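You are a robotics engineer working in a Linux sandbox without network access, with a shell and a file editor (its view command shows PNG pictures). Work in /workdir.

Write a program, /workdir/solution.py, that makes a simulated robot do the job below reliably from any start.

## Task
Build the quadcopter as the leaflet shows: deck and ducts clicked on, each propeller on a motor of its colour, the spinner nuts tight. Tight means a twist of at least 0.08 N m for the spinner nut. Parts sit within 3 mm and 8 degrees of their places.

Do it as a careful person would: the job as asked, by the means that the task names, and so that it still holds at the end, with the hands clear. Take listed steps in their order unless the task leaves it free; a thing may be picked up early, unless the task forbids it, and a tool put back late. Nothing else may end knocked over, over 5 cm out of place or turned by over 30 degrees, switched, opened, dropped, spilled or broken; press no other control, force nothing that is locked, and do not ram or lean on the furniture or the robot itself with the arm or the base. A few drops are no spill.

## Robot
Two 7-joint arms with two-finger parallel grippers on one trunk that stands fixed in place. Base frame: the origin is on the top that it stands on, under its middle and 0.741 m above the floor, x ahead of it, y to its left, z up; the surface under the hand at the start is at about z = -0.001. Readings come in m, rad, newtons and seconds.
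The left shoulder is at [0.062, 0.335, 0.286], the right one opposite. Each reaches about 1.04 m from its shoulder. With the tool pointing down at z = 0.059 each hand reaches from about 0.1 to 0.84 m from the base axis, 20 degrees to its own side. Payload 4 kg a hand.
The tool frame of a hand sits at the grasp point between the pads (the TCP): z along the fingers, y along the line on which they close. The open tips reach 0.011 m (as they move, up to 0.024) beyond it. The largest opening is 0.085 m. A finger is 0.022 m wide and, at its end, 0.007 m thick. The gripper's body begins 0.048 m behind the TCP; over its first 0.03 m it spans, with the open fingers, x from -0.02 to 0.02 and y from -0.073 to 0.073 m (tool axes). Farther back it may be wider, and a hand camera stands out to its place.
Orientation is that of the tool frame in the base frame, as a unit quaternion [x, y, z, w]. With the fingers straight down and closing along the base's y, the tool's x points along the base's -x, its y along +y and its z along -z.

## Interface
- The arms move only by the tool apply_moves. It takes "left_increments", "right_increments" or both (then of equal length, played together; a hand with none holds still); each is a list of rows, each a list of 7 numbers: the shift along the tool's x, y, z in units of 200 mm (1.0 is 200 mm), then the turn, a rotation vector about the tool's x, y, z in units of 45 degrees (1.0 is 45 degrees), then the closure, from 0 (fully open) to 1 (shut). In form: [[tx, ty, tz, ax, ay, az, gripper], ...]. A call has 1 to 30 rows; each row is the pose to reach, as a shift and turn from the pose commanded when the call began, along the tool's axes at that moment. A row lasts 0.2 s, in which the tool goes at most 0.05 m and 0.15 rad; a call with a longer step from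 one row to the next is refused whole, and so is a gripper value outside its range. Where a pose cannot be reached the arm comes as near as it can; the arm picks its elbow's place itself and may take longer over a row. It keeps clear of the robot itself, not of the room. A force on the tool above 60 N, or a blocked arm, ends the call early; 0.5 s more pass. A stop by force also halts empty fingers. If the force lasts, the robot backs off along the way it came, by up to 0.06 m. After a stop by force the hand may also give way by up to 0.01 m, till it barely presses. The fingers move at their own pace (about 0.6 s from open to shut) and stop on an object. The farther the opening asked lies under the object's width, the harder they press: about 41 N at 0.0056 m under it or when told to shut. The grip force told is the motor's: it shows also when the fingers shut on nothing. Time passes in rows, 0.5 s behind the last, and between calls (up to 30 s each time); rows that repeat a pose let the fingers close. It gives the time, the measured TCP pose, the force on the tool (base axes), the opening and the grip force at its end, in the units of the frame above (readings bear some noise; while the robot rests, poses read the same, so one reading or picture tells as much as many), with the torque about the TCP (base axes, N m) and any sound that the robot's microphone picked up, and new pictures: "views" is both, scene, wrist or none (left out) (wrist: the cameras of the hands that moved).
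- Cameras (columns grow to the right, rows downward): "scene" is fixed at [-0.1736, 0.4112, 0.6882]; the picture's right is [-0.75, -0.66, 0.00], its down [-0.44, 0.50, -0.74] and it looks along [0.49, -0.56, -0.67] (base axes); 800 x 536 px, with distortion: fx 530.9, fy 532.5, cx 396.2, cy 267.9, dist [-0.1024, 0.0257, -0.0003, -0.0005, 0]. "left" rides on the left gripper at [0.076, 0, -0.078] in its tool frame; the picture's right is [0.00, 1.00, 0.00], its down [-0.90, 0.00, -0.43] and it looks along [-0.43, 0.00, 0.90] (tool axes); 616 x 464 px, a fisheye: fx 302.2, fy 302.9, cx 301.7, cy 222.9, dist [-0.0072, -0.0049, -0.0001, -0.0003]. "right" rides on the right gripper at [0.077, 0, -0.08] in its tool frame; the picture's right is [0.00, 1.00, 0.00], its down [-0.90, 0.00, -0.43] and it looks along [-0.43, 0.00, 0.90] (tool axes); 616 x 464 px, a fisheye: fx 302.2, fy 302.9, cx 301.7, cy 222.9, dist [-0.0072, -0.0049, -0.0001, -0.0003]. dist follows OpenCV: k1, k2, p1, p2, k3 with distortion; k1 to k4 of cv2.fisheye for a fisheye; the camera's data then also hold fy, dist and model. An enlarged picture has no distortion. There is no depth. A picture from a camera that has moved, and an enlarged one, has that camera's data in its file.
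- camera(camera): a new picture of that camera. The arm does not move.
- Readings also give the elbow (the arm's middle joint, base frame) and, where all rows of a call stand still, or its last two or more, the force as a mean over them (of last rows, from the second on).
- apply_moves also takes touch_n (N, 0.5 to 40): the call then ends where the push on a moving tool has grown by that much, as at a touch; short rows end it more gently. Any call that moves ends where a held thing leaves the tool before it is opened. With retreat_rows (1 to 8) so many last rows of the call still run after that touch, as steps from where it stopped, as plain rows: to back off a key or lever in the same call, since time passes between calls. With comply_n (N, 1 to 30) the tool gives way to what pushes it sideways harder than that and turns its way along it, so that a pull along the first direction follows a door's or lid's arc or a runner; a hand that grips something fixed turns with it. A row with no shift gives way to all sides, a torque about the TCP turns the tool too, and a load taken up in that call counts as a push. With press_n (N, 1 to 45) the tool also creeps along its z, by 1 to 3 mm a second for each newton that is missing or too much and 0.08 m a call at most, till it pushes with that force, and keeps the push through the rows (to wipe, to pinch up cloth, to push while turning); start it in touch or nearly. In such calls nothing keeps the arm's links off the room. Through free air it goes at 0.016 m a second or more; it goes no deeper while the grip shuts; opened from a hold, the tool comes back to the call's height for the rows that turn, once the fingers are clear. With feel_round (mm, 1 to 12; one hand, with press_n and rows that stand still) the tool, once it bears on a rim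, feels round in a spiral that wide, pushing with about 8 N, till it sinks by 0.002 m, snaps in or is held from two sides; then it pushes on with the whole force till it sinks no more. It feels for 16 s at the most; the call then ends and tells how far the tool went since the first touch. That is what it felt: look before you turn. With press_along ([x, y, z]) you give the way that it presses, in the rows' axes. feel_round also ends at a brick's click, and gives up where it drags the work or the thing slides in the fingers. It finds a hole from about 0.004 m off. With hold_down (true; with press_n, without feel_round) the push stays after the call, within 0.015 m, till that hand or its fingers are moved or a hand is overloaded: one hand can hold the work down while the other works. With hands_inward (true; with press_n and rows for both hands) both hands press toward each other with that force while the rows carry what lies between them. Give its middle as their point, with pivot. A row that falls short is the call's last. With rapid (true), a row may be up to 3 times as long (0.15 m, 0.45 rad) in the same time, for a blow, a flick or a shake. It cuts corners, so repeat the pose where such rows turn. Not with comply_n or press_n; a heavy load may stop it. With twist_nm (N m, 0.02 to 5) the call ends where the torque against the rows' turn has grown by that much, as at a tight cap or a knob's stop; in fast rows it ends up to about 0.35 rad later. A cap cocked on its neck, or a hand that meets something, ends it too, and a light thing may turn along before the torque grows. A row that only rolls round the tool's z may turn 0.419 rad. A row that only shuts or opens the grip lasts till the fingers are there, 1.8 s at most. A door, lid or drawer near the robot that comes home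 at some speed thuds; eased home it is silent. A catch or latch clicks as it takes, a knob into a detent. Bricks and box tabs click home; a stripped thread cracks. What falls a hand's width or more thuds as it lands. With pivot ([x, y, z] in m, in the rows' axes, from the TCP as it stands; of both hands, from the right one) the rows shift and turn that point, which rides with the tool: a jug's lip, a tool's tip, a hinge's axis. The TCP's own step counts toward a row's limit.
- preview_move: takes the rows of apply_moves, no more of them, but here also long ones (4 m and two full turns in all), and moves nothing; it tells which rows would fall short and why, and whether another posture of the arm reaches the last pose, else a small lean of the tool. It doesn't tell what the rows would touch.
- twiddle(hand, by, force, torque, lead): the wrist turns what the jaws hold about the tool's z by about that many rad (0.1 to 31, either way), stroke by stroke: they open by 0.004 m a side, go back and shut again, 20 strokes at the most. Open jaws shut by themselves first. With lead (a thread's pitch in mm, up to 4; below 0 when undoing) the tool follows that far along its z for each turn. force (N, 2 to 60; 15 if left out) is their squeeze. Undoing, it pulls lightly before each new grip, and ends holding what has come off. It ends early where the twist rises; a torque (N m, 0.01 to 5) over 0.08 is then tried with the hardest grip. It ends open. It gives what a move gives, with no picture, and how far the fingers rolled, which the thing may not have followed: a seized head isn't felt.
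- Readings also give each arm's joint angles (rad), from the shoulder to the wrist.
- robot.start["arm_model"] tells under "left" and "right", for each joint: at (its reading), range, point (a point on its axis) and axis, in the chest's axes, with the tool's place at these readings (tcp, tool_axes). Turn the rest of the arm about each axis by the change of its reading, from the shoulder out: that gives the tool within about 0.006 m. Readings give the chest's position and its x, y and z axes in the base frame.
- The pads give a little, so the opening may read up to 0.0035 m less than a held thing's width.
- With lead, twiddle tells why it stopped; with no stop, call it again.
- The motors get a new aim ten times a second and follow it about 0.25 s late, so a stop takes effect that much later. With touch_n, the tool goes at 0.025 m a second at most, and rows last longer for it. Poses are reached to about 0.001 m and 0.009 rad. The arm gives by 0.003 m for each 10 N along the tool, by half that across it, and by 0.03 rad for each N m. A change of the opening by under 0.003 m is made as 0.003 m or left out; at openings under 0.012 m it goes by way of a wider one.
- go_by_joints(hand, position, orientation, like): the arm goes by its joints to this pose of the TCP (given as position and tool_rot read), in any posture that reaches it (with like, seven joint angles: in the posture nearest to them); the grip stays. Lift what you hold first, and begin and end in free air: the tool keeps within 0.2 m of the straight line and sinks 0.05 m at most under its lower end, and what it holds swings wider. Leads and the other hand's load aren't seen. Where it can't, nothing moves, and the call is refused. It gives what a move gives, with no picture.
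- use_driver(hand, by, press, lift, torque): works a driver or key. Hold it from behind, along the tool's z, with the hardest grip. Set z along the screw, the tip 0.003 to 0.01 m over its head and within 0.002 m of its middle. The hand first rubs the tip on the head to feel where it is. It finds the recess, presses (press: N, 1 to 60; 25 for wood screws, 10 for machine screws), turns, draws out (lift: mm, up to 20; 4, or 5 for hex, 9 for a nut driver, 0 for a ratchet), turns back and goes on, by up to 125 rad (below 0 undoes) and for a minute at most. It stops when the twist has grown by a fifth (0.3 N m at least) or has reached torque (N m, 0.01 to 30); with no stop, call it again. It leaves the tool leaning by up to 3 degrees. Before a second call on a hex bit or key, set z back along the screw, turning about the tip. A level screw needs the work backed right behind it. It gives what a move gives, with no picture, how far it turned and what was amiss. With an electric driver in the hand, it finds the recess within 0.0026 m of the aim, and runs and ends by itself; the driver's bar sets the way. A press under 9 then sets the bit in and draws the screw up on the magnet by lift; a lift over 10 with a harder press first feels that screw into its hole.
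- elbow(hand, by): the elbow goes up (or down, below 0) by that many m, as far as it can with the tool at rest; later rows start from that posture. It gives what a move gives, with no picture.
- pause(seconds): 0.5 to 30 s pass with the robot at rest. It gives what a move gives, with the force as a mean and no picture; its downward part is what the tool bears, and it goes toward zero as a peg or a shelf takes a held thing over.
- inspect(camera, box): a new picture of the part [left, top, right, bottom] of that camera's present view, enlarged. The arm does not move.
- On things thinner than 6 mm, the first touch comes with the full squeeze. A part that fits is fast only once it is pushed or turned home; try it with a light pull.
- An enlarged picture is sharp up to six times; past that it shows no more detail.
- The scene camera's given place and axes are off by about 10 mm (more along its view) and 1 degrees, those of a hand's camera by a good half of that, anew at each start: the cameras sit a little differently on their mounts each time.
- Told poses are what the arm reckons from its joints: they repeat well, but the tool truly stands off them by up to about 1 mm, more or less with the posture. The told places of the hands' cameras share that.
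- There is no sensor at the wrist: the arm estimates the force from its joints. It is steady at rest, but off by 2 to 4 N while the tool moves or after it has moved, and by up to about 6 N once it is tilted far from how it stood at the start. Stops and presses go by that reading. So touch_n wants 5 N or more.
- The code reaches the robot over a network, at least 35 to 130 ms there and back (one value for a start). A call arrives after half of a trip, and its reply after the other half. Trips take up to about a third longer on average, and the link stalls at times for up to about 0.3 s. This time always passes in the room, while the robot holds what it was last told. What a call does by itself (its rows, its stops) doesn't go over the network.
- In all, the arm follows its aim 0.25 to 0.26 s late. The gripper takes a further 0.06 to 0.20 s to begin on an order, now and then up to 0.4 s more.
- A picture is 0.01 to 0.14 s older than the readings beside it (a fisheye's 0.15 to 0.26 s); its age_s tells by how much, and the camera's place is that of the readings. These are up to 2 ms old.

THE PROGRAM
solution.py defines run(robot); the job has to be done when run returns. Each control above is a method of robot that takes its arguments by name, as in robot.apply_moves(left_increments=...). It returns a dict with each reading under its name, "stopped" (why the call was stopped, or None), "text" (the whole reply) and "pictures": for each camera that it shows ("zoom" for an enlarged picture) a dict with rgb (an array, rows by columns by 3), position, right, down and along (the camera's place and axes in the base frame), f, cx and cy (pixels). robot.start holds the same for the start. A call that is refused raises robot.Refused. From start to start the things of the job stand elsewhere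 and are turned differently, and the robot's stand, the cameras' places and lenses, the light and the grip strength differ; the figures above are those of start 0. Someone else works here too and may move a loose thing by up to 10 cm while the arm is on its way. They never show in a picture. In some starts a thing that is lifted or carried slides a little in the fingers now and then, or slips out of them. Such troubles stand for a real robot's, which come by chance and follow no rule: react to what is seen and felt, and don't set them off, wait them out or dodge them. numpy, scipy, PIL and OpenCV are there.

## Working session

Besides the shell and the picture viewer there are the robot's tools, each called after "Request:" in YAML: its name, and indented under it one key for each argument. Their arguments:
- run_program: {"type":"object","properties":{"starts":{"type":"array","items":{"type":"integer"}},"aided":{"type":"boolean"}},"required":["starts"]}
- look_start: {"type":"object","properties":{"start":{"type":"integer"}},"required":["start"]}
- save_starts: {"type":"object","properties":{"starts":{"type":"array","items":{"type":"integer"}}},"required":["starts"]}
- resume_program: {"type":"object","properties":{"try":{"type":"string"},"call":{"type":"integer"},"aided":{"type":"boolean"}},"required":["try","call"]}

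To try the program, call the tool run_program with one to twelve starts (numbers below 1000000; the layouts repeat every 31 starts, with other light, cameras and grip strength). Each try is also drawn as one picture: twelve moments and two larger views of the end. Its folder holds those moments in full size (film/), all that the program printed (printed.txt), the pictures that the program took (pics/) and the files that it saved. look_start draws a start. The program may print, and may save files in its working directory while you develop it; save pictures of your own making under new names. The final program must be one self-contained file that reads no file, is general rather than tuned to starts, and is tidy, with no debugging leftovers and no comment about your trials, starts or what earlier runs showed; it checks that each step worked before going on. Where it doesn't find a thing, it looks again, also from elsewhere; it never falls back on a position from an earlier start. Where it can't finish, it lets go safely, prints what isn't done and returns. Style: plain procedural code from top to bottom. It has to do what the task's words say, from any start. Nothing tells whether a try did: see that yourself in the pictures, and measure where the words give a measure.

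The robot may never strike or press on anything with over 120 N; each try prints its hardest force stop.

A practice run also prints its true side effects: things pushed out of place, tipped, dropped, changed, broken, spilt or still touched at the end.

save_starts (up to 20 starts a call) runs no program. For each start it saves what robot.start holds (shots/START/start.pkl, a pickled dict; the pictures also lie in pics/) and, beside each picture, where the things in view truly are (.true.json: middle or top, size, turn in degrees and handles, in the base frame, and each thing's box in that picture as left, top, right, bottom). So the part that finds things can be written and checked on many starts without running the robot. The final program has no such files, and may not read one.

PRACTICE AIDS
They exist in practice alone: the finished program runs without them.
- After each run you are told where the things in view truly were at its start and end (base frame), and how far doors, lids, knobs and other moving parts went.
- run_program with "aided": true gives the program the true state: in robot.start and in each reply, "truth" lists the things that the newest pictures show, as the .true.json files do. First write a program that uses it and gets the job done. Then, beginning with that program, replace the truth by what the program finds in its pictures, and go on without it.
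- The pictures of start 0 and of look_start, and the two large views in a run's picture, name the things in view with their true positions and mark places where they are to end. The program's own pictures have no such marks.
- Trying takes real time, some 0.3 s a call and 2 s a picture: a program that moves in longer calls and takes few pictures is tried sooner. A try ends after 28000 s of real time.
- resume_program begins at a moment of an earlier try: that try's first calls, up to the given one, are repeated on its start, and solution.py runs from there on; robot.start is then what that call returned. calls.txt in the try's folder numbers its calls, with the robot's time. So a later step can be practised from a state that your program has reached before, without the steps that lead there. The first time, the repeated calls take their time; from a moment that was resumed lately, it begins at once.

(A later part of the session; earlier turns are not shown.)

```bash
cd /workdir && cat src/d_vision.py src/f_measure.py
```

```text
# ---------------------------------------------------------------- pictures

def project(view, points):
    local = (points - view["pose"][:3, 3]) @ view["pose"][:3, :3]
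    x, y, z = local[..., 0], local[..., 1], local[..., 2]
    if view.get("model") == "fisheye":
        r = np.hypot(x, y) + 1e-9
        theta = np.arctan2(r, z)
        scale = theta * np.polyval([*view["dist"][::-1], 1], np.minimum(theta, 1.5) ** 2) / r
    else:
        scale = 1 / np.maximum(z, 1e-3)
    return np.stack([view["cx"] + view["f"] * x * scale, view["cy"] + view.get("fy", view["f"]) * y * scale], -1)


def in_picture(view, pixels, margin=0):
    rows, columns = view["rgb"].shape[:2]
    return ((pixels >= margin) & (pixels <= np.array([columns, rows]) - 1 - margin)).all(-1)


def sample(image, pixels):
    """The image at a two-dimensional array of pixels."""
    return cv2.remap(image, np.clip(pixels, -9, 9999).astype(np.float32), None, cv2.INTER_LINEAR,
                     borderMode=cv2.BORDER_REPLICATE)


def edge_offsets(view, points, normals, reach):
    """How far along its normal each contour sample finds an edge, and how clear that edge is (0 to 1)."""
    rays = points - view["pose"][:3, 3]
    pixel = np.median(np.linalg.norm(rays, axis=1)) / view["f"]
    step = max(0.7 * pixel, reach / 12)
    count = int(np.ceil(reach / step)) + 3
    offsets = np.arange(-count, count + 1) * step
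    image = cv2.GaussianBlur(view["rgb"].astype(np.float32), (0, 0), max(0.8, 0.7 * step / pixel))
    line = points[:, None] + offsets[None, :, None] * normals[:, None]
    along = np.cross(normals, unit(rays))[:, None]
    profile = sum(sample(image, project(view, line + k * along)) for k in (-0.3, 0, 0.3)) / 3 + 14
    change = (profile[:, 2:] - profile[:, :-2]) / ndimage.uniform_filter1d(profile, 15, axis=1)[:, 1:-1]
    light = change.mean(2, keepdims=True)
    strength = np.sqrt(light[..., 0] ** 2 + 3 * ((change - light) ** 2).sum(2))
    before, middle, after, offsets = strength[:, :-2], strength[:, 1:-1], strength[:, 2:], offsets[2:-2]
    clear = middle ** 2 / (middle ** 2 + 0.06 ** 2) * (middle > before) * (middle >= after)
    best = np.arange(len(points)), (clear * np.sqrt(middle) * np.exp(-(offsets / reach) ** 2)).argmax(1)
    fine = 0.5 * (before - after)[best] / np.minimum((before + after - 2 * middle)[best], -1e-6)
    return offsets[best[1]] + step * np.clip(fine, -0.5, 0.5), clear[best]


def chroma(rgb):
    level = np.log(cv2.GaussianBlur(rgb.astype(np.float32), (0, 0), 0.9) + 4)
    return level[..., [0, 2]] - level[..., [1]]


def colour_mask(view, colour):
    if "masks" not in view:
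        a, b = np.moveaxis(chroma(view["rgb"]) - np.float32(view["cast"]), 2, 0)
        hue, depth = (np.degrees(np.arctan2(-b, a)) + 60) % 360 - 60, np.hypot(a, b)
        warm, stray = 0.45 * a - 0.89 * b, np.abs(0.89 * a + 0.45 * b)
        lit = cv2.blur(view["rgb"].max(2), (3, 3)) > 16
        masks = {name: lit & (hue > low) & (hue < high) & (depth > least) for name, (low, high, least) in HUES.items()}
        masks["grey"] = (warm < 0.26) & (depth < 0.33)
        masks["wood"] = lit & (warm > 0.29) & (warm < 0.85) & (stray < 0.14)
        view["masks"] = {name: mask.astype(np.uint8) * 255 for name, mask in masks.items()}
    return view["masks"][colour]


def visible_patches(model, pose, view, others=()):
    """The places where a part should show its colour; a mirror shows that of the table where it looks down."""
    eye = view["pose"][:3, 3]
    points, normals = apply(pose, model["patches"][:, :3]), model["patches"][:, 3:6] @ pose[:3, :3].T
    rays = unit(eye - points)
    facing = (rays * normals).sum(1)
    seen = (facing > 0.35) & (normals[:, 2] > -0.2) & in_picture(view, project(view, points))
    if model["mirror"]:
        seen &= 2 * facing * normals[:, 2] - rays[:, 2] > 0.3
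    seen[seen] = ~hidden((points + 0.5 * normals)[seen], eye, [(model, pose), *others, *view["bodies"]])
    return points[seen], model["patches"][seen, 6].astype(int)


def colour_match(view, points, colours):
    """The share of the patches that show their colour, middling if there are none; points holds a row of places for each trial."""
    total = np.full(len(points), 0.3)
    for index in set(colours):
        total += sample(colour_mask(view, COLOURS[index]), project(view, points[:, colours == index])).sum(1) / 255
    return total / (len(colours) + 0.5)


def label_seen(model, pose, view, others):
    """1 if a part's top shows its printed label, -1 if it is blank or the underside shows paper, and else 0."""
    if model["label"] is None:
        return 0
    eye = view["pose"][:3, 3]
    facing = unit(eye - apply(pose, model["label"].mean((0, 1)) / 2)) @ pose[:3, 2]
    points = apply(pose, model["label"] * [1, 1, facing > 0])
    pixels = project(view, points)
    seen = in_picture(view, pixels).ravel() & ~hidden(points.reshape(-1, 3), eye, [*others, *view["bodies"]])
    if abs(facing) < 0.4 or seen.mean() < 0.8:
        return 0
    if facing < 0:
        return -int(sample(colour_mask(view, "grey"), pixels).mean() > 127)
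    light = sample(view["rgb"], pixels).max(2) + 4.0
    return 1 if np.percentile((light / ndimage.grey_closing(light, 7)).ravel()[seen], 10) < 0.8 else -1


def edge_directions(view, blur):
    """A picture of the edges' doubled direction, widened by blur pixels so that near misses still score."""
    level = cv2.GaussianBlur(np.log(view["rgb"].astype(np.float32) + 14), (0, 0), blur)
    light = level.mean(2, keepdims=True)
    level = 0.58 * light + 1.7 * (level - light)
    gx, gy = (cv2.Sobel(level, -1, *order) * (2.5 * blur / 8) for order in ((1, 0), (0, 1)))
    xx, yy, xy = (gx * gx).sum(2), (gy * gy).sum(2), (gx * gy).sum(2)
    peak = cv2.dilate(xx + yy, np.ones((2 * int(2 * blur) + 1,) * 2, np.uint8))
    return (np.stack([xx - yy, 2 * xy], -1) / (np.sqrt(peak * (xx + yy)) + 0.12 ** 2)[..., None]).astype(np.float32)


def search(model, guesses, view, reach, step, axes=(X, Y), others=(), keep=3, taken=()):
    """Slides each guess over a grid along two axes and returns the poses that suit the picture best.

    Poses that would cover one of the taken places in the picture are left out.
    """
    pixel = np.linalg.norm(guesses[0][:3, 3] - view["pose"][:3, 3]) / view["f"]
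    directions = edge_directions(view, max(1.0, 0.55 * step / pixel))
    ticks = np.arange(-np.ceil(reach / step), np.ceil(reach / step) + 1) * step
    grid = np.array([a * axes[0] + b * axes[1] for a in ticks for b in ticks if np.hypot(a, b) <= reach + step])[:, None]
    found = []
    for guess in guesses:
        points, normals = contours(model, guess, view, others)
        if len(points) < 12:
            continue
        stride = len(points) // 160 + 1
        points, normals = points[::stride], normals[::stride]
        nx, ny = unit(project(view, points + normals) - project(view, points)).T
        seen = sample(directions, project(view, points + grid))
        score = np.maximum(seen[..., 0] * (nx * nx - ny * ny) + seen[..., 1] * 2 * nx * ny, 0).mean(1)
        patches, colours = visible_patches(model, guess, view, others)
        score += 0.6 * colour_match(view, patches + grid, colours)
        for place in taken:
            score[np.linalg.norm(project(view, guess[:3, 3] + grid[:, 0]) - project(view, place), axis=1) * pixel < 7] = 0
        found.append((score.max(), shift(*grid[score.argmax(), 0]) @ guess))
    best = []
    for _, pose in sorted(found, key=lambda entry: -entry[0]):
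        if all(gap(pose, other)[0] > 4 or gap(pose, other)[1] > 20 * DEG for other in best):
            best.append(pose)
        if len(best) == keep:
            break
    return best


def fit(model, pose, view, spread, axes=HERE, others=(), reaches=(1.5, 0.9, 0.55, 0.35)):
    """Draws the model onto the edges in a picture. Spread is how far (mm, then degrees) it is expected to move.

    Returns the pose, the shares of the edges and of the colours that agree, and what the picture alone tells.
    """
    first = pose
    basis = np.kron(np.eye(2), axes[:3, :3])
    prior = basis @ np.diag((np.array(spread) * [1, 1, 1, DEG, DEG, DEG]) ** -2.0) @ basis.T
    for reach in reaches:
        points, normals = contours(model, pose, view, others)
        if len(points) < 12:
            return {"pose": first, "edges": 0.0, "colours": 0.0, "score": 0.0, "certainty": np.zeros((6, 6))}
        scale = max(reach, 2.2 * np.median(np.linalg.norm(points - view["pose"][:3, 3], axis=1)) / view["f"])
        offsets, clear = edge_offsets(view, points, normals, scale)
        rows = np.hstack([normals, np.cross(points - pose[:3, 3], normals)])
        back = np.r_[first[:3, 3] - pose[:3, 3], rotvec_of(first @ inverse(pose))]
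        motion = np.zeros(6)
        for softness in (1, 0.7, 0.5, 0.4, 0.4, 0.4):
            weights = clear / (1 + ((offsets - rows @ motion) / (softness * scale)) ** 2) ** 2 / (0.12 + 0.25 * scale) ** 2
            certainty = rows.T @ (rows * weights[:, None])
            motion = np.linalg.solve(certainty + prior, rows.T @ (weights * offsets) + prior @ back)
        pose = nudged(pose, motion)
    edges = np.mean((clear > 0.3) * np.exp(-((offsets - rows @ motion) / (0.8 * scale)) ** 2))
    patches, wanted = visible_patches(model, pose, view, others)
    colours, label = colour_match(view, patches[None], wanted)[0], label_seen(model, pose, view, others)
    return {"pose": pose, "edges": edges * (label >= 0), "colours": colours, "certainty": certainty,
            "score": (edges * min(1.0, 0.3 + colours) + 0.15 * label) * (label >= 0)}


def best_fit(model, poses, view, spread, **more):
    fits = [fit(model, pose, view, spread, **more) for pose in poses]
    return max(fits, key=lambda result: result["score"], default={"score": 0.0, "edges": 0.0, "colours": 0.0})



# ---------------------------------------------------------------- measuring

def gripper_model(opening):
    """What the gripper hides from its camera."""
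    model, half, tip = new_model(), opening / 2, tip_reach(opening)
    for side in (-1, 1):
        add_solid(model, shift(0, side * (half + 3.5)), 23.4, 8.2, 0, tip - 40, tip + 0.7)
        add_solid(model, shift(0, side * (half + 9)), 20, 12, 0, tip - 40, tip - 1)
        add_solid(model, shift(0, side * (half + 36)), 30, 72, 0, -80, tip - 33)
    add_solid(model, HERE, 60, 90, 0, -200, -52)
    return finished(model)


def camera_at(hand, tool):
    """The hand's camera as it would stand with the tool at a pose."""
    arm = world["arms"][hand]
    return {**arm["lens"], "pose": tool @ arm["mount"] @ arm["error"], "bodies": [(gripper_model(opening_of(hand)), tool)]}


def balance(hand, picture):
    """Learns how far a camera's colours are off, from the picture that shows most of the wooden top before the robot."""
    arm, camera = world["arms"][hand], camera_at(hand, tool_pose(hand))
    cells = CELLS[(np.abs(CELLS - [275, 0, 0]) < [175, 260, 1]).all(2)]
    cells = cells[in_picture(camera, project(camera, cells), 20) & ~hidden(cells, camera["pose"][:3, 3], camera["bodies"])]
    if len(cells) > arm["wood"]:
        arm.update(wood=len(cells), cast=np.median(sample(chroma(picture["rgb"]), project(camera, cells)[None])[0], 0) - WOOD)


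def new_view(hand, box=None):
    """A picture from the hand's camera, or of a box in its view. Pictures come late, so the hand must not have stirred."""
    arm, robot, tool = world["arms"][hand], world["robot"], tool_pose(hand)
    for _ in range(4):
        reply = note(robot.camera(camera=hand) if box is None else robot.inspect(camera=hand, box=box))
        picture = reply["pictures"][hand if box is None else "zoom"]
        told = told_pose(picture)
        before, tool = tool, told @ inverse(arm["mount"])
        if gap(before, tool)[0] < 0.8:
            break
        note(robot.pause(seconds=0.5))
    if arm["load"]:
        move_thing(arm["load"][0], tool @ arm["load"][1])
    return {**picture, "hand": hand, "told": told, "tool": tool, "pose": told @ arm["error"], "cast": arm["cast"],
            "bodies": [(gripper_model(opening_of(hand)), tool)]}


def close_up(hand, points, margin):
    """An enlarged picture of some points in the room and a margin round them."""
    camera = camera_at(hand, tool_pose(hand))
    rows, columns = camera["rgb"].shape[:2]
    pixels = project(camera, np.atleast_2d(points))
    margin *= camera["f"] / np.linalg.norm(np.atleast_2d(points) - camera["pose"][:3, 3], axis=1).min()
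    half = int(np.clip(np.ptp(pixels, axis=0).max() / 2 + margin, 45, 190))
    u, v = (int(value) for value in np.clip((pixels.min(0) + pixels.max(0)) / 2, half, [columns - half, 0.86 * rows - half]))
    return new_view(hand, [u - half, v - half, u + half, v + half])


def portrait(hand, model, pose, margin):
    """An enlarged picture of what the hand's camera should see of a part."""
    points = contours(model, pose, camera_at(hand, tool_pose(hand)))[0]
    return close_up(hand, points if len(points) else pose[:3, 3], margin)


def things_of(name, *states):
    return [thing for thing in world["things"] if name in (None, thing["kind"]) and (not states or thing["state"] in states)]


def move_thing(thing, pose):
    """Notes a new pose; what sits on the frame goes with it."""
    thing["pose"] = pose
    for part in world["things"]:
        if thing["kind"] == "frame" and part["state"] == "seated":
            part["pose"] = pose @ part["on_frame"]


def model_of(name):
    """The model to look for; that of the frame includes the parts that sit on it."""
    model = KINDS[name]["model"]
    for thing in world["things"]:
        if name == "frame" and thing["state"] == "seated":
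            part, at = KINDS[thing["kind"]]["model"], thing["on_frame"]
            model = {**model, "solids": model["solids"] + [(solid[0] @ inverse(at), *solid[1:]) for solid in part["solids"]]}
            for key, ways in (("edges", (3, 6)), ("limbs", (3,)), ("patches", (3,))):
                rows = part[key].copy()
                rows[:, :3] = apply(at, rows[:, :3])
                for k in ways:
                    rows[:, k:k + 3] = rows[:, k:k + 3] @ at[:3, :3].T
                model[key] = np.vstack([model[key], rows])
    return model


def neighbours(thing, place):
    """The other parts that may hide some of a thing at a place."""
    reach = KINDS[thing["kind"]]["radius"] + 70
    return [(KINDS[other["kind"]]["model"], other["pose"]) for other in world["things"]
            if other is not thing and other["state"] != "lost" and (thing["kind"], other["state"]) != ("frame", "seated")
            and np.linalg.norm(middle_of(other) - place) < reach + KINDS[other["kind"]]["radius"]]


def turned(name, pose, rotvec):
    """The pose turned about the part's middle."""
    middle = apply(pose, KINDS[name]["height"] / 2 * Z)
    return shift(*middle) @ turn(rotvec) @ shift(*-middle) @ pose


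def at_rest(name, pose, table):
    """The nearest pose in which the part lies flat on the table or its holder; None if it lies askew."""
    for rest in KINDS[name]["rests"]:
        flat = turn(Z * yaw_of(pose @ inverse(rest))) @ rest
        flat[:3, 3] = *pose[:2, 3], table + rest[2, 3]
        distance, angle = gap(flat, pose)
        if distance < 5 and angle < 7 * DEG:
            return flat
    return None


def has_fallen(name, spot):
    """Whether a part of this kind has slipped from a hand, or been tipped over, near enough to have come to a spot."""
    return any(fallen == name and np.linalg.norm((place - spot)[:2]) < (2000 if name == "nut" else 250) for fallen, place in world["falls"])


def agrees(found, least=0.52):
    return found["edges"] > least and found["edges"] + found["colours"] / 3 > 0.74


def loosened(name, found, view, others):
    """The fit as it is, or a clearly better one close by in which the part lies on or against something."""
    model, dice, best = KINDS[name]["model"], world["dice"], found
    for _ in range(25 if 0.35 < found["score"] < 0.85 else 0):
        ray = unit(best["pose"][:3, 3] - view["pose"][:3, 3])
        start = shift(*dice.normal(0, 7) * ray + dice.normal(0, 1, 3)) @ turned(name, best["pose"], dice.normal(0, 0.12, 3))
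        trial = fit(model, start, view, (8, 8, 8, 12, 12, 8), others=others, reaches=(3, 2, 1.5, 0.9, 0.55, 0.35))
        sunk = apply(trial["pose"], model["edges"][:, :3])[:, 2].min() < world["arms"][view["hand"]]["table"] - 2.5
        if trial["score"] > max(best["score"], found["score"] + 0.08, 0.7) and not sunk:
            best = trial
    return best


def sight(hand, thing, reach):
    """Measures a resting part anew, up to reach from where it was; False if it is not there."""
    name = thing["kind"]
    model = model_of(name)
    view, others = portrait(hand, model, thing["pose"], reach + 3), neighbours(thing, middle_of(thing))
    flat = at_rest(name, thing["pose"], world["arms"][hand]["table"])
    pose, spread = (thing["pose"], (4, 4, 2, 6, 6, 8)) if flat is None else (flat, (4, 4, 0.3, 0.1, 0.1, 8))
    step = 1.5 / KINDS[name]["radius"]
    guesses = [turned(name, pose, Z * k * step) for k in range(-5, 6)]
    found = fit(model, pose, view, spread, others=others)
    if found["edges"] < 0.65 or gap(found["pose"], pose)[0] > 1.2:
        starts = search(model, guesses, view, reach, 1.2, others=others)
        found = best_fit(model, starts + [pose], view, spread, others=others)
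    if has_fallen(name, middle_of(thing)):
        found = loosened(name, found, view, others)
    if agrees(found):
        move_thing(thing, found["pose"])
    return agrees(found)


def sight_load(hand):
    """Measures how a part sits in the hand; False if it is not there."""
    arm = world["arms"][hand]
    thing, held = arm["load"]
    name = thing["kind"]
    model = model_of(name)
    view = portrait(hand, model, tool_pose(hand) @ held, 8)
    tool, pose, others = view["tool"], thing["pose"], neighbours(thing, middle_of(thing))
    found = fit(model, pose, view, (1.5, 0.5, 0.3, 1, 2, 4), axes=tool, others=others)
    if found["edges"] < 0.68 or gap(found["pose"], pose)[0] > 1.2:
        most = {"orange": 20, "green": 20, "duct": 44}.get(name, 0)
        for pitches, margin in (([0], 0.0), ([-20, -15, -10, -5, 5, 10, 15, 20], 0.05)):
            guesses = [turned(name, shift(*z * tool[:3, 2]) @ pose @ turn(Z * roll * DEG), pitch * DEG * tool[:3, 1])
                       for pitch in pitches for z in (-2, 0, 2, 4, 6) for roll in range(-most, most + 1, 4)]
            starts = search(model, guesses, view, 6, 1.0, axes=(tool[:3, 0], tool[:3, 1] / 4), others=others)
            slid = best_fit(model, starts + [pose], view, (2, 0.5, 1.5, 1, 5, 4), axes=tool, others=others)
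            found = slid if slid["score"] > found["score"] + margin else found
    if agrees(found):
        arm["load"] = thing, inverse(tool) @ found["pose"]
        move_thing(thing, found["pose"])
    return agrees(found)


def solve_mount(hand, sightings, pose):
    """The error of the camera's mount and the flat pose of a part that reconcile several sightings of it."""
    def error_of(values):
        return shift(*values[:3]) @ turn(values[3:6] / 200)

    def pose_of(values):
        return shift(*values[6:9]) @ turn(Z * values[9] / 200)

    def misfit(values):
        rows = [values[:6] / [5, 5, 5, 2, 2, 2]]
        for view, found in sightings:
            seen = view["told"] @ error_of(values) @ inverse(view["pose"]) @ found["pose"]
            doubt = 4 * np.linalg.inv(found["certainty"] + 1e-6 * np.eye(6)) + np.diag([0.15] * 3 + [0.002] * 3) ** 2
            difference = np.r_[seen[:3, 3] - values[6:9], rotvec_of(seen @ inverse(pose_of(values)))]
            rows.append(np.linalg.solve(np.linalg.cholesky(doubt), difference))
        return np.hstack(rows)

    solution = least_squares(misfit, np.r_[np.zeros(6), pose[:3, 3], 200 * yaw_of(pose)], loss="soft_l1", f_scale=2)
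    return error_of(solution.x), pose_of(solution.x), np.abs(solution.fun).max()


def calibrate(hand, thing):
    """Learns how the hand's camera sits on its mount, and the table's height, by looking at one part from all sides."""
    arm, name, sightings, mounts = world["arms"][hand], thing["kind"], [], []
    middle, model = middle_of(thing), model_of(name)
    bearing = np.arctan2(*(middle - shoulder_of(hand))[1::-1])
    stands = [shift(*middle) @ pointing(bearing + yaw * DEG, tilt * DEG) @ shift(-aside, 0, -height) for yaw, tilt, aside, height in
              ((0, 0, 30, 190), (115, 0, 0, 75), (0, 0, 0, 75), (-115, 0, 0, 75), (-90, -18, 0, 85), (-90, 25, 0, 85),
               (0, 25, 0, 85), (0, -18, 0, 85))]
    stands = [stand for stand in stands if clear_posture(hand, [stand], 85, berth=10) is not None][:6]
    if len(stands) < 5 or not park(other_hand(hand)):
        return False
    pose, error = thing["pose"], arm["error"]
    for stand in stands:
        if travel(hand, stand):
            view = close_up(hand, middle_of(thing, pose), KINDS[name]["radius"] + 24)
            view["pose"] = view["told"] @ error
            guesses = [shift(0, 0, z) @ turned(name, pose, Z * a * DEG) for a in (-3, 3) for z in (-9, 0, 9)]
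            starts = search(model, guesses, view, 28, 2, keep=1)
            found = best_fit(model, starts, view, (8, 8, 8, 2, 2, 8), reaches=(3, 1.5, 0.9, 0.55, 0.35))
            if not agrees(found):
                thing["state"] = "lost"
                return False
            sightings.append((view, found))
            mounts.append(inverse(tool_pose(hand)) @ view["told"])
            error, pose, worst = solve_mount(hand, sightings, pose)
    if len(sightings) < 5 or worst > 8:
        return False
    mount = shift(*np.mean(mounts, 0)[:3, 3]) @ turn(np.mean([rotvec_of(mount) for mount in mounts], 0))
    arm.update(error=error, mount=mount, table=pose[2, 3], calibrated=True)
    world["table"] = np.mean([arm["table"] for arm in world["arms"].values() if arm["calibrated"]])
    return True
```

```bash
cd /workdir && cat src/e_arms.py
```

```text
# ---------------------------------------------------------------- what is known of the robot and the room

OVERHEAD = 76
LEAFLET = 240
SLIDE = 42
CELL = 4.0
CELLS = np.moveaxis(np.mgrid[-360:960:CELL, -1040:720:CELL, 0:1], 0, 3)[:, :, 0]
world = {}


def note(reply):
    """Keeps the readings of a reply."""
    world["readings"].update({key: value for key, value in reply.items() if key != "pictures"})
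    heard = [line for line in reply["text"].splitlines() if line.startswith("heard")]
    world["snapped"] |= any("snap" in line or "click" in line for line in heard)
    return reply


def reading(hand, name):
    return np.array(world["readings"][f"{hand}_{name}"], float)


def tool_pose(hand):
    return shift(*1000 * reading(hand, "position")) @ turn(Rotation.from_quat(reading(hand, "tool_rot")).as_rotvec())


def opening_of(hand):
    return 1000 * float(reading(hand, "opening"))


def joints_of(hand):
    return reading(hand, "joint angles")


def other_hand(hand):
    return "left" if hand == "right" else "right"


def told_pose(picture):
    axes = Rotation.from_matrix(np.array([picture["right"], picture["down"], picture["along"]]).T)
    return shift(*1000 * np.array(picture["position"])) @ turn(axes.as_rotvec())


def set_up(robot):
    world.clear()
    world.update(robot=robot, readings={}, arms={}, views=[], fixtures=[], room=None, taken=[], falls=[], slot=None, leeway=0,
                 table=0.0, snapped=False, foreign=np.False_, dice=np.random.default_rng(0))
    world["things"] = [{"kind": name, "pose": None, "state": "lost", "faint": False, "snapped": False, "failures": [], "moves": 0}
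                       for name, facts in KINDS.items() for _ in range(facts["count"])]
    note(robot.start)
    chest = shift(*1000 * np.array(robot.start["chest position"]))
    chest[:3, :3] = np.array(robot.start["chest axes"]).T
    for hand in HANDS:
        told, picture = robot.start["arm_model"][hand], robot.start["pictures"][hand]
        world["arms"][hand] = {
            "at": np.array(told["at"]), "range": np.array(told["range"]), "tool": tool_pose(hand), "aim": tool_pose(hand), "samples": 1,
            "points": apply(chest, 1000 * np.array(told["point"])), "axes": unit(np.array(told["axis"]) @ chest[:3, :3].T),
            "lens": picture, "mount": inverse(tool_pose(hand)) @ told_pose(picture), "error": np.eye(4),
            "cast": np.zeros(2), "wood": 0, "table": 0.0, "closure": 0.0, "load": None, "width": 0.0,
            "parked": False, "calibrated": False, "met": []}
        home = shift(290, 70, 340) @ pointing(0.3) if hand == "left" else shift(340, 80, 580) @ pointing(0.25, 0.35)
        world["arms"][hand]["home"] = posture(hand, shift(*shoulder_of(hand)[:2]) @ home)
    world["fixtures"].append((stand_model(), HERE))


# ---------------------------------------------------------------- reach

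def forward(hand, joints):
    """For rows of joint angles: the tool's poses, and a point on each joint's axis with that axis."""
    arm = world["arms"][hand]
    change = np.atleast_2d(joints) - arm["at"]
    steps = np.tile(np.eye(4), (len(change), 7, 1, 1))
    steps[..., :3, :3] = Rotation.from_rotvec((change[..., None] * arm["axes"]).reshape(-1, 3)).as_matrix().reshape(-1, 7, 3, 3)
    steps[..., :3, 3] = arm["points"] - np.einsum("nkij,kj->nki", steps[..., :3, :3], arm["points"])
    for k in range(1, 7):
        steps[:, k] = steps[:, k - 1] @ steps[:, k]
    points = np.einsum("nkij,kj->nki", steps[..., :3, :3], arm["points"]) + steps[..., :3, 3]
    return steps[:, 6] @ arm["tool"], points, np.einsum("nkij,kj->nki", steps[..., :3, :3], arm["axes"])


def shoulder_of(hand):
    points = world["arms"][hand]["points"]
    return np.r_[points[0, :2], points[1, 2]]


def in_reach(hand, pose):
    wrist = apply(pose, -309.5 * Z) - shoulder_of(hand)
    return 262 < np.linalg.norm(wrist) < 722 and np.hypot(*wrist[:2]) > 150


def rough_postures(hand, pose):
    """The two postures with the elbow up that bring the tool near a pose, the one with the easier wrist first."""
    wrist = apply(pose, -309.5 * Z) - shoulder_of(hand)
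    span, sense = np.linalg.norm(wrist), np.sign(world["arms"][hand]["axes"][0, 2])
    lean = np.arccos(wrist[2] / span) - np.arccos((421 ** 2 + span ** 2 - 314 ** 2) / (2 * 421 * span))
    arm = [sense * np.arctan2(wrist[1], wrist[0]), lean, 0, np.arccos((span ** 2 - 421 ** 2 - 314 ** 2) / (2 * 421 * 314))]
    rest = inverse(forward(hand, arm + [0, 0, 0])[0][0]) @ pose
    rolls, pitch = -sense * np.arctan2([rest[1, 2], rest[2, 1]], [rest[0, 2], -rest[2, 0]]), np.arccos(np.clip(rest[2, 2], -1, 1))
    both = np.r_[arm, rolls[0], -pitch, rolls[1]], np.r_[arm, wrap(rolls[0] + PI), pitch, wrap(rolls[1] + PI)]
    return sorted(both, key=lambda joints: abs(joints[4]) - 0.5 * np.sign(joints[5]))


def limits_of(hand):
    return world["arms"][hand]["range"].T + np.outer([1, -1], [0.95, 0.05, 1.5, 0.04, 0.4, 0.06, 0.15])


def posture(hand, pose, like=None, swivel=0.0):
    """Joint angles that put the tool at the pose, or None: like some given ones, or else with the elbow up and swivelled."""
    if not in_reach(hand, pose):
        return None
    limits, firmness = limits_of(hand), np.array([0, 0, 1, 0, 0.08, 0, 0])
    for joints in rough_postures(hand, pose) if like is None else [like]:
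        if (np.abs(np.clip(joints, *limits) - joints) > 0.3 + abs(swivel)).any():
            continue
        wish = swivel * np.eye(7)[2] if like is None else like
        for _ in range(20):
            tool, points, axes = (value[0] for value in forward(hand, joints))
            error = np.r_[(pose[:3, 3] - tool[:3, 3]) / 300, rotvec_of(pose @ inverse(tool))]
            jacobian = np.hstack([np.cross(axes, tool[:3, 3] - points) / 300, axes]).T
            step = np.linalg.solve(jacobian.T @ jacobian + 2e-4 * np.diag(firmness + 0.1),
                                   jacobian.T @ error + 2e-4 * firmness * (wish - joints))
            joints = joints + step * min(1, 0.5 / (np.abs(step).max() + 1e-9))
            if np.abs(step).max() < 0.004:
                break
        joints = wrap(joints) if like is None else joints
        if np.abs(np.clip(joints, *limits) - joints).max() <= (0 if like is None else 0.025) and np.linalg.norm(error) < 0.01:
            return joints
    return None


def pointing(yaw, tilt=0.0):
    """The tool pointing down with its camera toward yaw; a tilt above zero brings the camera on top."""
    return turn(Z * yaw) @ turn(X * PI) @ turn(Y * tilt)


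# ---------------------------------------------------------------- keeping clear

def tip_reach(opening):
    """How far the finger tips stand beyond the TCP."""
    return np.sqrt(57.15 ** 2 - (opening / 2 - 5.4) ** 2) - 32.4


def hand_balls(opening):
    """Balls (x, y, z, radius) that fill the gripper in the tool's axes."""
    half, tip, balls = opening / 2, tip_reach(opening), []
    for side in (-1, 1):
        balls += [(x, side * (half + y), tip - 1, 1) for x in (-10, -5, 0, 5, 10) for y in (1, 6)]
        balls += [(x, side * (half + 3.5), tip - z, 3.5) for x in (-7.5, 7.5) for z in (5, 11, 18, 26, 34)]
        balls += [(0, side * (half + 7.5), tip - z, 6) for z in (10, 20, 30)]
        balls += [(x, side * (half + 9), tip - 45, 8.5) for x in (-9, 9)]
        for x, y, z in np.linspace((7, half + 25, tip - 51), (10, min(56 + half / 4, 64), -62 - 0.54 * half), 5):
            balls += [(x, side * y, z, 8.5), (-x, side * y, z, 8.5)]
        balls += [(0, side * 45, -77, 15), (0, side * (half / 2 + 10), -58, 20), (0, side * 23, -85, 22), (57, side * 30, -155, 22)]
    balls += [(-41, 0, -93, 20), (-41, 0, -112, 20), (81, 0, -98, 22), (55, 0, -114, 12), (57, 0, -155, 22)]
    return np.array(balls + [(0, 0, -z, 41) for z in (125, 160, 200, 240, 275)], float)


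def balls_on_tool(tools, opening, load=None):
    """For rows of tool poses: the centres of the balls that fill the gripper and outline its load, and their radii.

    The load is a thing and its pose in the tool's axes.
    """
    balls, tools = hand_balls(opening), np.asarray(tools)
    if load:
        rim = apply(load[1], model_of(load[0]["kind"])["edges"][::5, :3])
        balls = np.vstack([balls, np.c_[rim, np.zeros(len(rim))]])
    return np.einsum("nij,kj->nki", tools[:, :3, :3], balls[:, :3]) + tools[:, None, :3, 3], balls[:, 3]


def balls_on_links(hand, joints):
    """For rows of joint angles: the centres of the balls that fill the arm, and their radii; the last twelve are its base."""
    _, points, axes = forward(hand, joints)
    centres, radii = [], []
    for joint, radius in ((5, 42), (3, 50), (1, 50)):
        centres += [points[:, [joint]] + side * 22 * axes[:, [joint]] for side in (-1, 1)]
        radii += [radius] * 2
        if joint > 1:
            centres += [points[:, [joint]] * (1 - t) + points[:, [joint - 2]] * t for t in np.arange(1, 7) / 7]
            radii += [radius] * 6
    centres += [np.tile([*shoulder_of(hand)[:2], z], (len(points), 1, 1)) for z in range(240, 0, -30)]
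    return np.concatenate(centres, 1), np.array(radii + [49] * 8)


def arm_balls(hand, joints, opening):
    """The balls of the gripper and the arm together."""
    parts = balls_on_tool(forward(hand, joints)[0], opening), balls_on_links(hand, joints)
    return tuple(np.hstack(values) for values in zip(*parts))


def distance_to(model, pose, points):
    local = apply(inverse(pose), points)
    nearest = np.full(len(points), 1e4)
    for at, hx, hy, corner, z0, z1, wall in model["solids"]:
        x, y, z = apply(at, local).T
        dx, dy, dz = np.abs(x) - hx, np.abs(y) - hy, np.maximum(z0 - z, z - z1)
        side = np.hypot(np.maximum(dx, 0), np.maximum(dy, 0)) + np.minimum(np.maximum(dx, dy), 0) - corner
        side = np.maximum(side, -side - wall)
        nearest = np.minimum(nearest, np.hypot(np.maximum(side, 0), np.maximum(dz, 0)) + np.minimum(np.maximum(side, dz), 0))
    return nearest


def stand_model():
    """The camera mast between the arms and the plates under them."""
    model = new_model()
    add_solid(model, HERE, 124, 124, 62, -20, 106)
    add_solid(model, shift(-30), 202, 76, 16, 54, 141)
    add_solid(model, shift(0, 0, 80) @ turn(-Y * 15 * DEG), 72, 72, 36, 0, 700)
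    add_solid(model, shift(-130), 200, 200, 30, 700, 950)
    for hand in HANDS:
        add_solid(model, shift(*shoulder_of(hand)[:2]), 92, 92, 0, -20, -4)
    return finished(model)


def middle_of(thing, pose=None):
    return apply(thing["pose"] if pose is None else pose, KINDS[thing["kind"]]["height"] / 2 * Z)


def on_map(values, points):
    return ndimage.map_coordinates(values, ((points - CELLS[0, 0])[:, :2] / CELL).T, order=1, mode="nearest")


def room_distance(points):
    """The distance to the walls, to the leaflets that lean back from the bare top, and to whatever else stands on it."""
    room, height = world["room"], points[:, 2] - world["table"]
    if room is None:
        return height - 280
    depth, side = (points @ room["axes"])[:, :2].T
    ahead = 10 - world["leeway"] * (height < 35) - 0.57 * np.clip(height, 0, 270)
    leaning = on_map(room["leaflets"], points + ahead[:, None] * room["axes"][:, 0]) - 1
    return np.min([side - room["right"] + 2, room["back"] - depth + 2, np.maximum(leaning, height - 275),
                   np.maximum(on_map(room["clutter"], points), height - 135)], axis=0)


def room_round(hand, points, sizes, ignore, berth, rival_joints, floor):
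    """The room (mm) that balls of a hand or its arm have beyond the berth. Below zero is too near.

    The other arm counts as parked unless its joint angles are given. Floor is a least height over the table.
    """
    room = np.minimum(points[:, 2] - world["arms"][hand]["table"] - floor + 2, room_distance(points)) - berth
    for model, pose in world["fixtures"]:
        room = np.minimum(room, distance_to(model, pose, points) - min(berth, 8))
    for thing in things_of(None, "loose") + things_of(None, "seated") * all(skipped["kind"] != "frame" for skipped in ignore):
        if not any(thing is skipped for skipped in ignore):
            near = np.linalg.norm(points - middle_of(thing), axis=1) < KINDS[thing["kind"]]["radius"] + sizes + berth + 30
            if near.any():
                room[near] = np.minimum(room[near], distance_to(KINDS[thing["kind"]]["model"], thing["pose"], points[near]) - berth)
    rival = other_hand(hand)
    theirs, radii = arm_balls(rival, world["arms"][rival]["home"] if rival_joints is None else rival_joints, opening_of(rival))
    apart = cdist(points, theirs[0, radii > 8]) - radii[radii > 8]
    return np.minimum(room, apart.min(1) - 30) - sizes


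def hand_room(hand, tools, opening, load=None, ignore=(), berth=1.0, rival_joints=None, floor=0.0):
    """For rows of tool poses: the room that the gripper and its load have."""
    centres, radii = balls_on_tool(tools, opening, load)
    points, sizes = centres.reshape(-1, 3), np.tile(radii + 1.5 * (radii > 8), len(centres))
    offsets = points - shoulder_of(hand)
    base = np.minimum(np.hypot(np.hypot(*offsets.T[:2]), np.maximum(offsets[:, 2], 0)) - 49, np.linalg.norm(offsets, axis=1) - 80)
    room = room_round(hand, points, sizes, [*ignore, *(load or ())[:1]], berth, rival_joints, floor)
    return np.minimum(room, base - sizes - berth).reshape(len(centres), -1).min(1)


def arm_room(hand, joints, berth=1.0, rival_joints=None):
    """For rows of joint angles: the room that the arm's links have; postures in which it has met something are barred."""
    centres, radii = balls_on_links(hand, joints)
    sizes = np.tile(radii[:-12] + 20, len(centres))
    room = room_round(hand, centres[:, :-12].reshape(-1, 3), sizes, (), berth, rival_joints, 0).reshape(len(centres), -1)
    barred = [np.linalg.norm(centres - met, axis=2).max(1) - 50 for met in world["arms"][hand]["met"]]
    return np.min([room.min(1), *barred], axis=0)


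def free_posture(hand, poses, berth=1.0):
    """Joint angles for the first of some nearby poses, from which the arm's links stay clear in all of them; or None."""
    for swivel in (0, 0.4, -0.4, 0.8, -0.8, 1.2, -1.2) if all(in_reach(hand, pose) for pose in poses) else ():
        first = posture(hand, poses[0], swivel=swivel)
        if first is not None and arm_room(hand, first, berth)[0] >= 0:
            others = [posture(hand, pose, first) for pose in poses[1:]]
            if all(joints is not None and arm_room(hand, joints, berth)[0] >= 0 for joints in others):
                return first
    return None


def clear_posture(hand, poses, opening, load=None, ignore=(), berth=1.0):
    """Like free_posture, but the hand has to be clear too."""
    if all(in_reach(hand, pose) for pose in poses) and hand_room(hand, poses, opening, load, ignore, berth).min() >= 0:
        return free_posture(hand, poses, berth)
    return None


def can_glide(hand, pose, ignore=()):
    """Whether hand and arm stay clear if they go on from where they are to a nearby pose."""
    joints = posture(hand, pose, joints_of(hand))
    return (joints is not None and arm_room(hand, joints)[0] > -10
            and hand_room(hand, [pose], opening_of(hand), ignore=ignore)[0] > -2)


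def between(a, b):
    return np.linspace(a, b, int(np.abs((b - a) * [1, 1, 0.6, 1, 0.6, 0.6, 0.25]).max() / 0.03) + 3)


def detours(hand, ends):
    """Postures to head for from either end of a way, by turns: first above and behind the ends, then ever farther off."""
    tools, dice = forward(hand, ends)[0], world["dice"]
    for (up, back), k in itertools.product(((60, 0), (160, 0), (30, 60), (60, 150)), range(2)):
        yield posture(hand, shift(0, 0, up) @ tools[k] @ shift(0, 0, -back), ends[k])
    for spread in np.linspace(0.3, 1.2, 70):
        for k in range(2):
            aside = spread * np.r_[dice.normal(0, 100, 2), dice.uniform(20, 300), dice.normal(0, 0.4, 3)]
            yield posture(hand, nudged(tools[k], aside), ends[k])
        for k in range(2):
            yield ends[k] + spread * dice.normal(0, 0.6, 7)
        for k in range(2):
            mixture = np.clip(dice.uniform(-0.5, 1.3, 7), 0, 1)
            yield ends[k] + mixture * ((ends[1 - k] if dice.uniform() < 0.5 else world["arms"][hand]["home"]) - ends[k])


def find_route(hand, goal):
    """Postures from the present one to the goal with a free straight way from each to the next, or None.

    The way stays high and gives everything a wide berth, except near an end that is itself low or tight.
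    """
    ends, rival, opening, load = [joints_of(hand), goal], joints_of(other_hand(hand)), opening_of(hand), world["arms"][hand]["load"]

    def room(path):
        tools = forward(hand, path)[0]
        centres, radii = balls_on_tool(tools, opening, load)
        height = (centres[..., 2] - radii).min(1) - world["table"] - OVERHEAD
        return np.c_[hand_room(hand, tools, opening, load, (), 10, rival), arm_room(hand, path, 10, rival), height], tools[:, :3, 3]

    def farthest(a, b):
        path = between(a, b)
        spare, places = room(path)
        least = tight - [1.5, 3, 10] + np.maximum(cdist(places, end_places)[..., None] - [150, 150, 0], 0) * [0.06, 0.06, 0.7]
        blocked = np.flatnonzero((spare < np.minimum(least.min(1), 0)).any(1))
        return b if not len(blocked) else path[blocked[0] - 2] if blocked[0] > 2 else None

    def grow(tree, toward):
        way = min(tree, key=lambda way: np.linalg.norm((way[-1] - toward) * [1, 1.5, 0.6, 1, 0.6, 0.6, 0.25]))
        reached = farthest(way[-1], toward)
        if reached is not None:
            tree.append([*way, reached])
        return reached

    tight, end_places = room(ends)
    if farthest(*ends) is goal:
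        return ends
    trees = [[[end]] for end in ends]
    for k, joints in enumerate(detours(hand, ends)):
        node = None if joints is None else grow(trees[k % 2], np.clip(joints, *limits_of(hand)))
        if node is not None and grow(trees[1 - k % 2], node) is node:
            ahead, route = trees[0][-1][1:] + trees[1][-1][-2::-1], ends[:1]
            while ahead:
                skip = next((n for n in range(len(ahead) - 1, 0, -1) if farthest(route[-1], ahead[n]) is ahead[n]), 0)
                route, ahead = [*route, ahead[skip]], ahead[skip + 1:]
            return route
    return None


# ---------------------------------------------------------------- moving

def track_aim(hand, aim=None):
    """Keeps up with the commanded pose, from which rows count; aim is where the last call should have left it.

    The joints move in steps, so the readings scatter round that pose and are averaged.
    """
    arm, told = world["arms"][hand], tool_pose(hand)
    if aim is None or gap(aim, told)[0] > 1.6 or gap(aim, told)[1] > 0.012:
        arm.update(aim=told, samples=0)
    else:
        arm["samples"] = min(arm["samples"] + 1, 3 if gap(aim, arm["aim"])[0] > 100 else 6)
        arm["aim"] = nudged(aim, np.r_[told[:3, 3] - aim[:3, 3], rotvec_of(told @ inverse(aim))] / arm["samples"])


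def rows_for(hand, poses):
    arm = world["arms"][hand]
    steps = [inverse(arm["aim"]) @ pose for pose in poses]
    return {f"{hand}_increments": [np.r_[step[:3, 3] / 200, rotvec_of(step) / (PI / 4), arm["closure"]].tolist() for step in steps]}


def meets_body(hand, pose):
    """Whether the robot would hold the hand back from a pose, as too near to its own body."""
    return "robot's body" in world["robot"].preview_move(**rows_for(hand, [pose]))["text"]


def send(hand, poses, **options):
    """Takes the tool through the poses; the reply tells if it was stopped."""
    for first in range(0, len(poses), 30):
        part = poses[first:first + 30]
        reply = note(world["robot"].apply_moves(**rows_for(hand, part), **options))
        track_aim(hand, None if reply["stopped"] or "press_n" in options else part[-1])
        if reply["stopped"] or gap(tool_pose(hand), part[-1])[0] > 8 or gap(tool_pose(hand), part[-1])[1] > 0.03:
            break
    return reply


def glide(hand, pose, step=15.0, **options):
    """Goes to the pose in a straight line, by so many mm a row."""
    start = world["arms"][hand]["aim"]
    distance, angle = gap(start, pose)
    count = int(max(distance / step, angle / 0.1)) + 1
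    motion = np.r_[pose[:3, 3] - start[:3, 3], rotvec_of(pose @ inverse(start))]
    return send(hand, [nudged(start, motion * (k + 1) / count) for k in range(count)] + [pose], **options)


def arrive(hand, pose, step=8.0):
    return not glide(hand, pose, step)["stopped"] and gap(tool_pose(hand), pose)[0] < 2


def set_opening(hand, opening):
    arm = world["arms"][hand]
    arm["closure"] = float(np.clip(1 - opening / 85.5, 0, 1))
    return send(hand, [arm["aim"]])


def swing(hand, joints, pose=None):
    """Goes to a posture by the joints, in stages so short that the tool stays near a straight line."""
    start = joints_of(hand)
    tools = forward(hand, np.linspace(start, joints, 9))[0]
    places, pose = tools[:, :3, 3], tools[-1] if pose is None else pose
    if np.linalg.norm(places - np.linspace(places[0], places[-1], 9), axis=1).max() > 140 or places[:, 2].min() < places[::8, 2].min() - 30:
        return swing(hand, (start + joints) / 2) and swing(hand, joints, pose)
    try:
        reply = note(world["robot"].go_by_joints(hand=hand, position=(pose[:3, 3] / 1000).tolist(), like=joints.tolist(),
                                                 orientation=Rotation.from_matrix(pose[:3, :3]).as_quat().tolist()))
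    except world["robot"].Refused:
        if np.abs(joints - start).max() > 0.6:
            return swing(hand, (start + joints) / 2) and swing(hand, joints, pose)
        return not send(hand, [*forward(hand, between(start, joints))[0], pose])["stopped"] and gap(tool_pose(hand), pose)[0] < 2
    track_aim(hand, None if reply["stopped"] else pose)
    if reply["stopped"] and "left the tool" not in reply["stopped"]:
        world["arms"][hand]["met"].append(balls_on_links(hand, joints_of(hand) + 0.1 * unit(joints - start))[0])
    return not reply["stopped"]


def travel(hand, pose, *onward):
    """Takes the tool to a pose in free air, ready to glide onward, along a way that keeps clear of everything known."""
    world["arms"][hand]["parked"] = False
    ready = free_posture(hand, [*onward, pose])
    ready = free_posture(hand, [*onward, pose], -8) if ready is None else ready
    goal = None if ready is None else posture(hand, pose, ready)
    route = None if goal is None else find_route(hand, goal)
    return route is not None and all(swing(hand, joints) for joints in route[1:-1]) and swing(hand, goal, pose)


def park(hand):
    """Puts an arm where it is out of the other one's way."""
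    arm = world["arms"][hand]
    if not arm["parked"]:
        arm["parked"] = travel(hand, forward(hand, arm["home"])[0][0])
    return arm["parked"]
```

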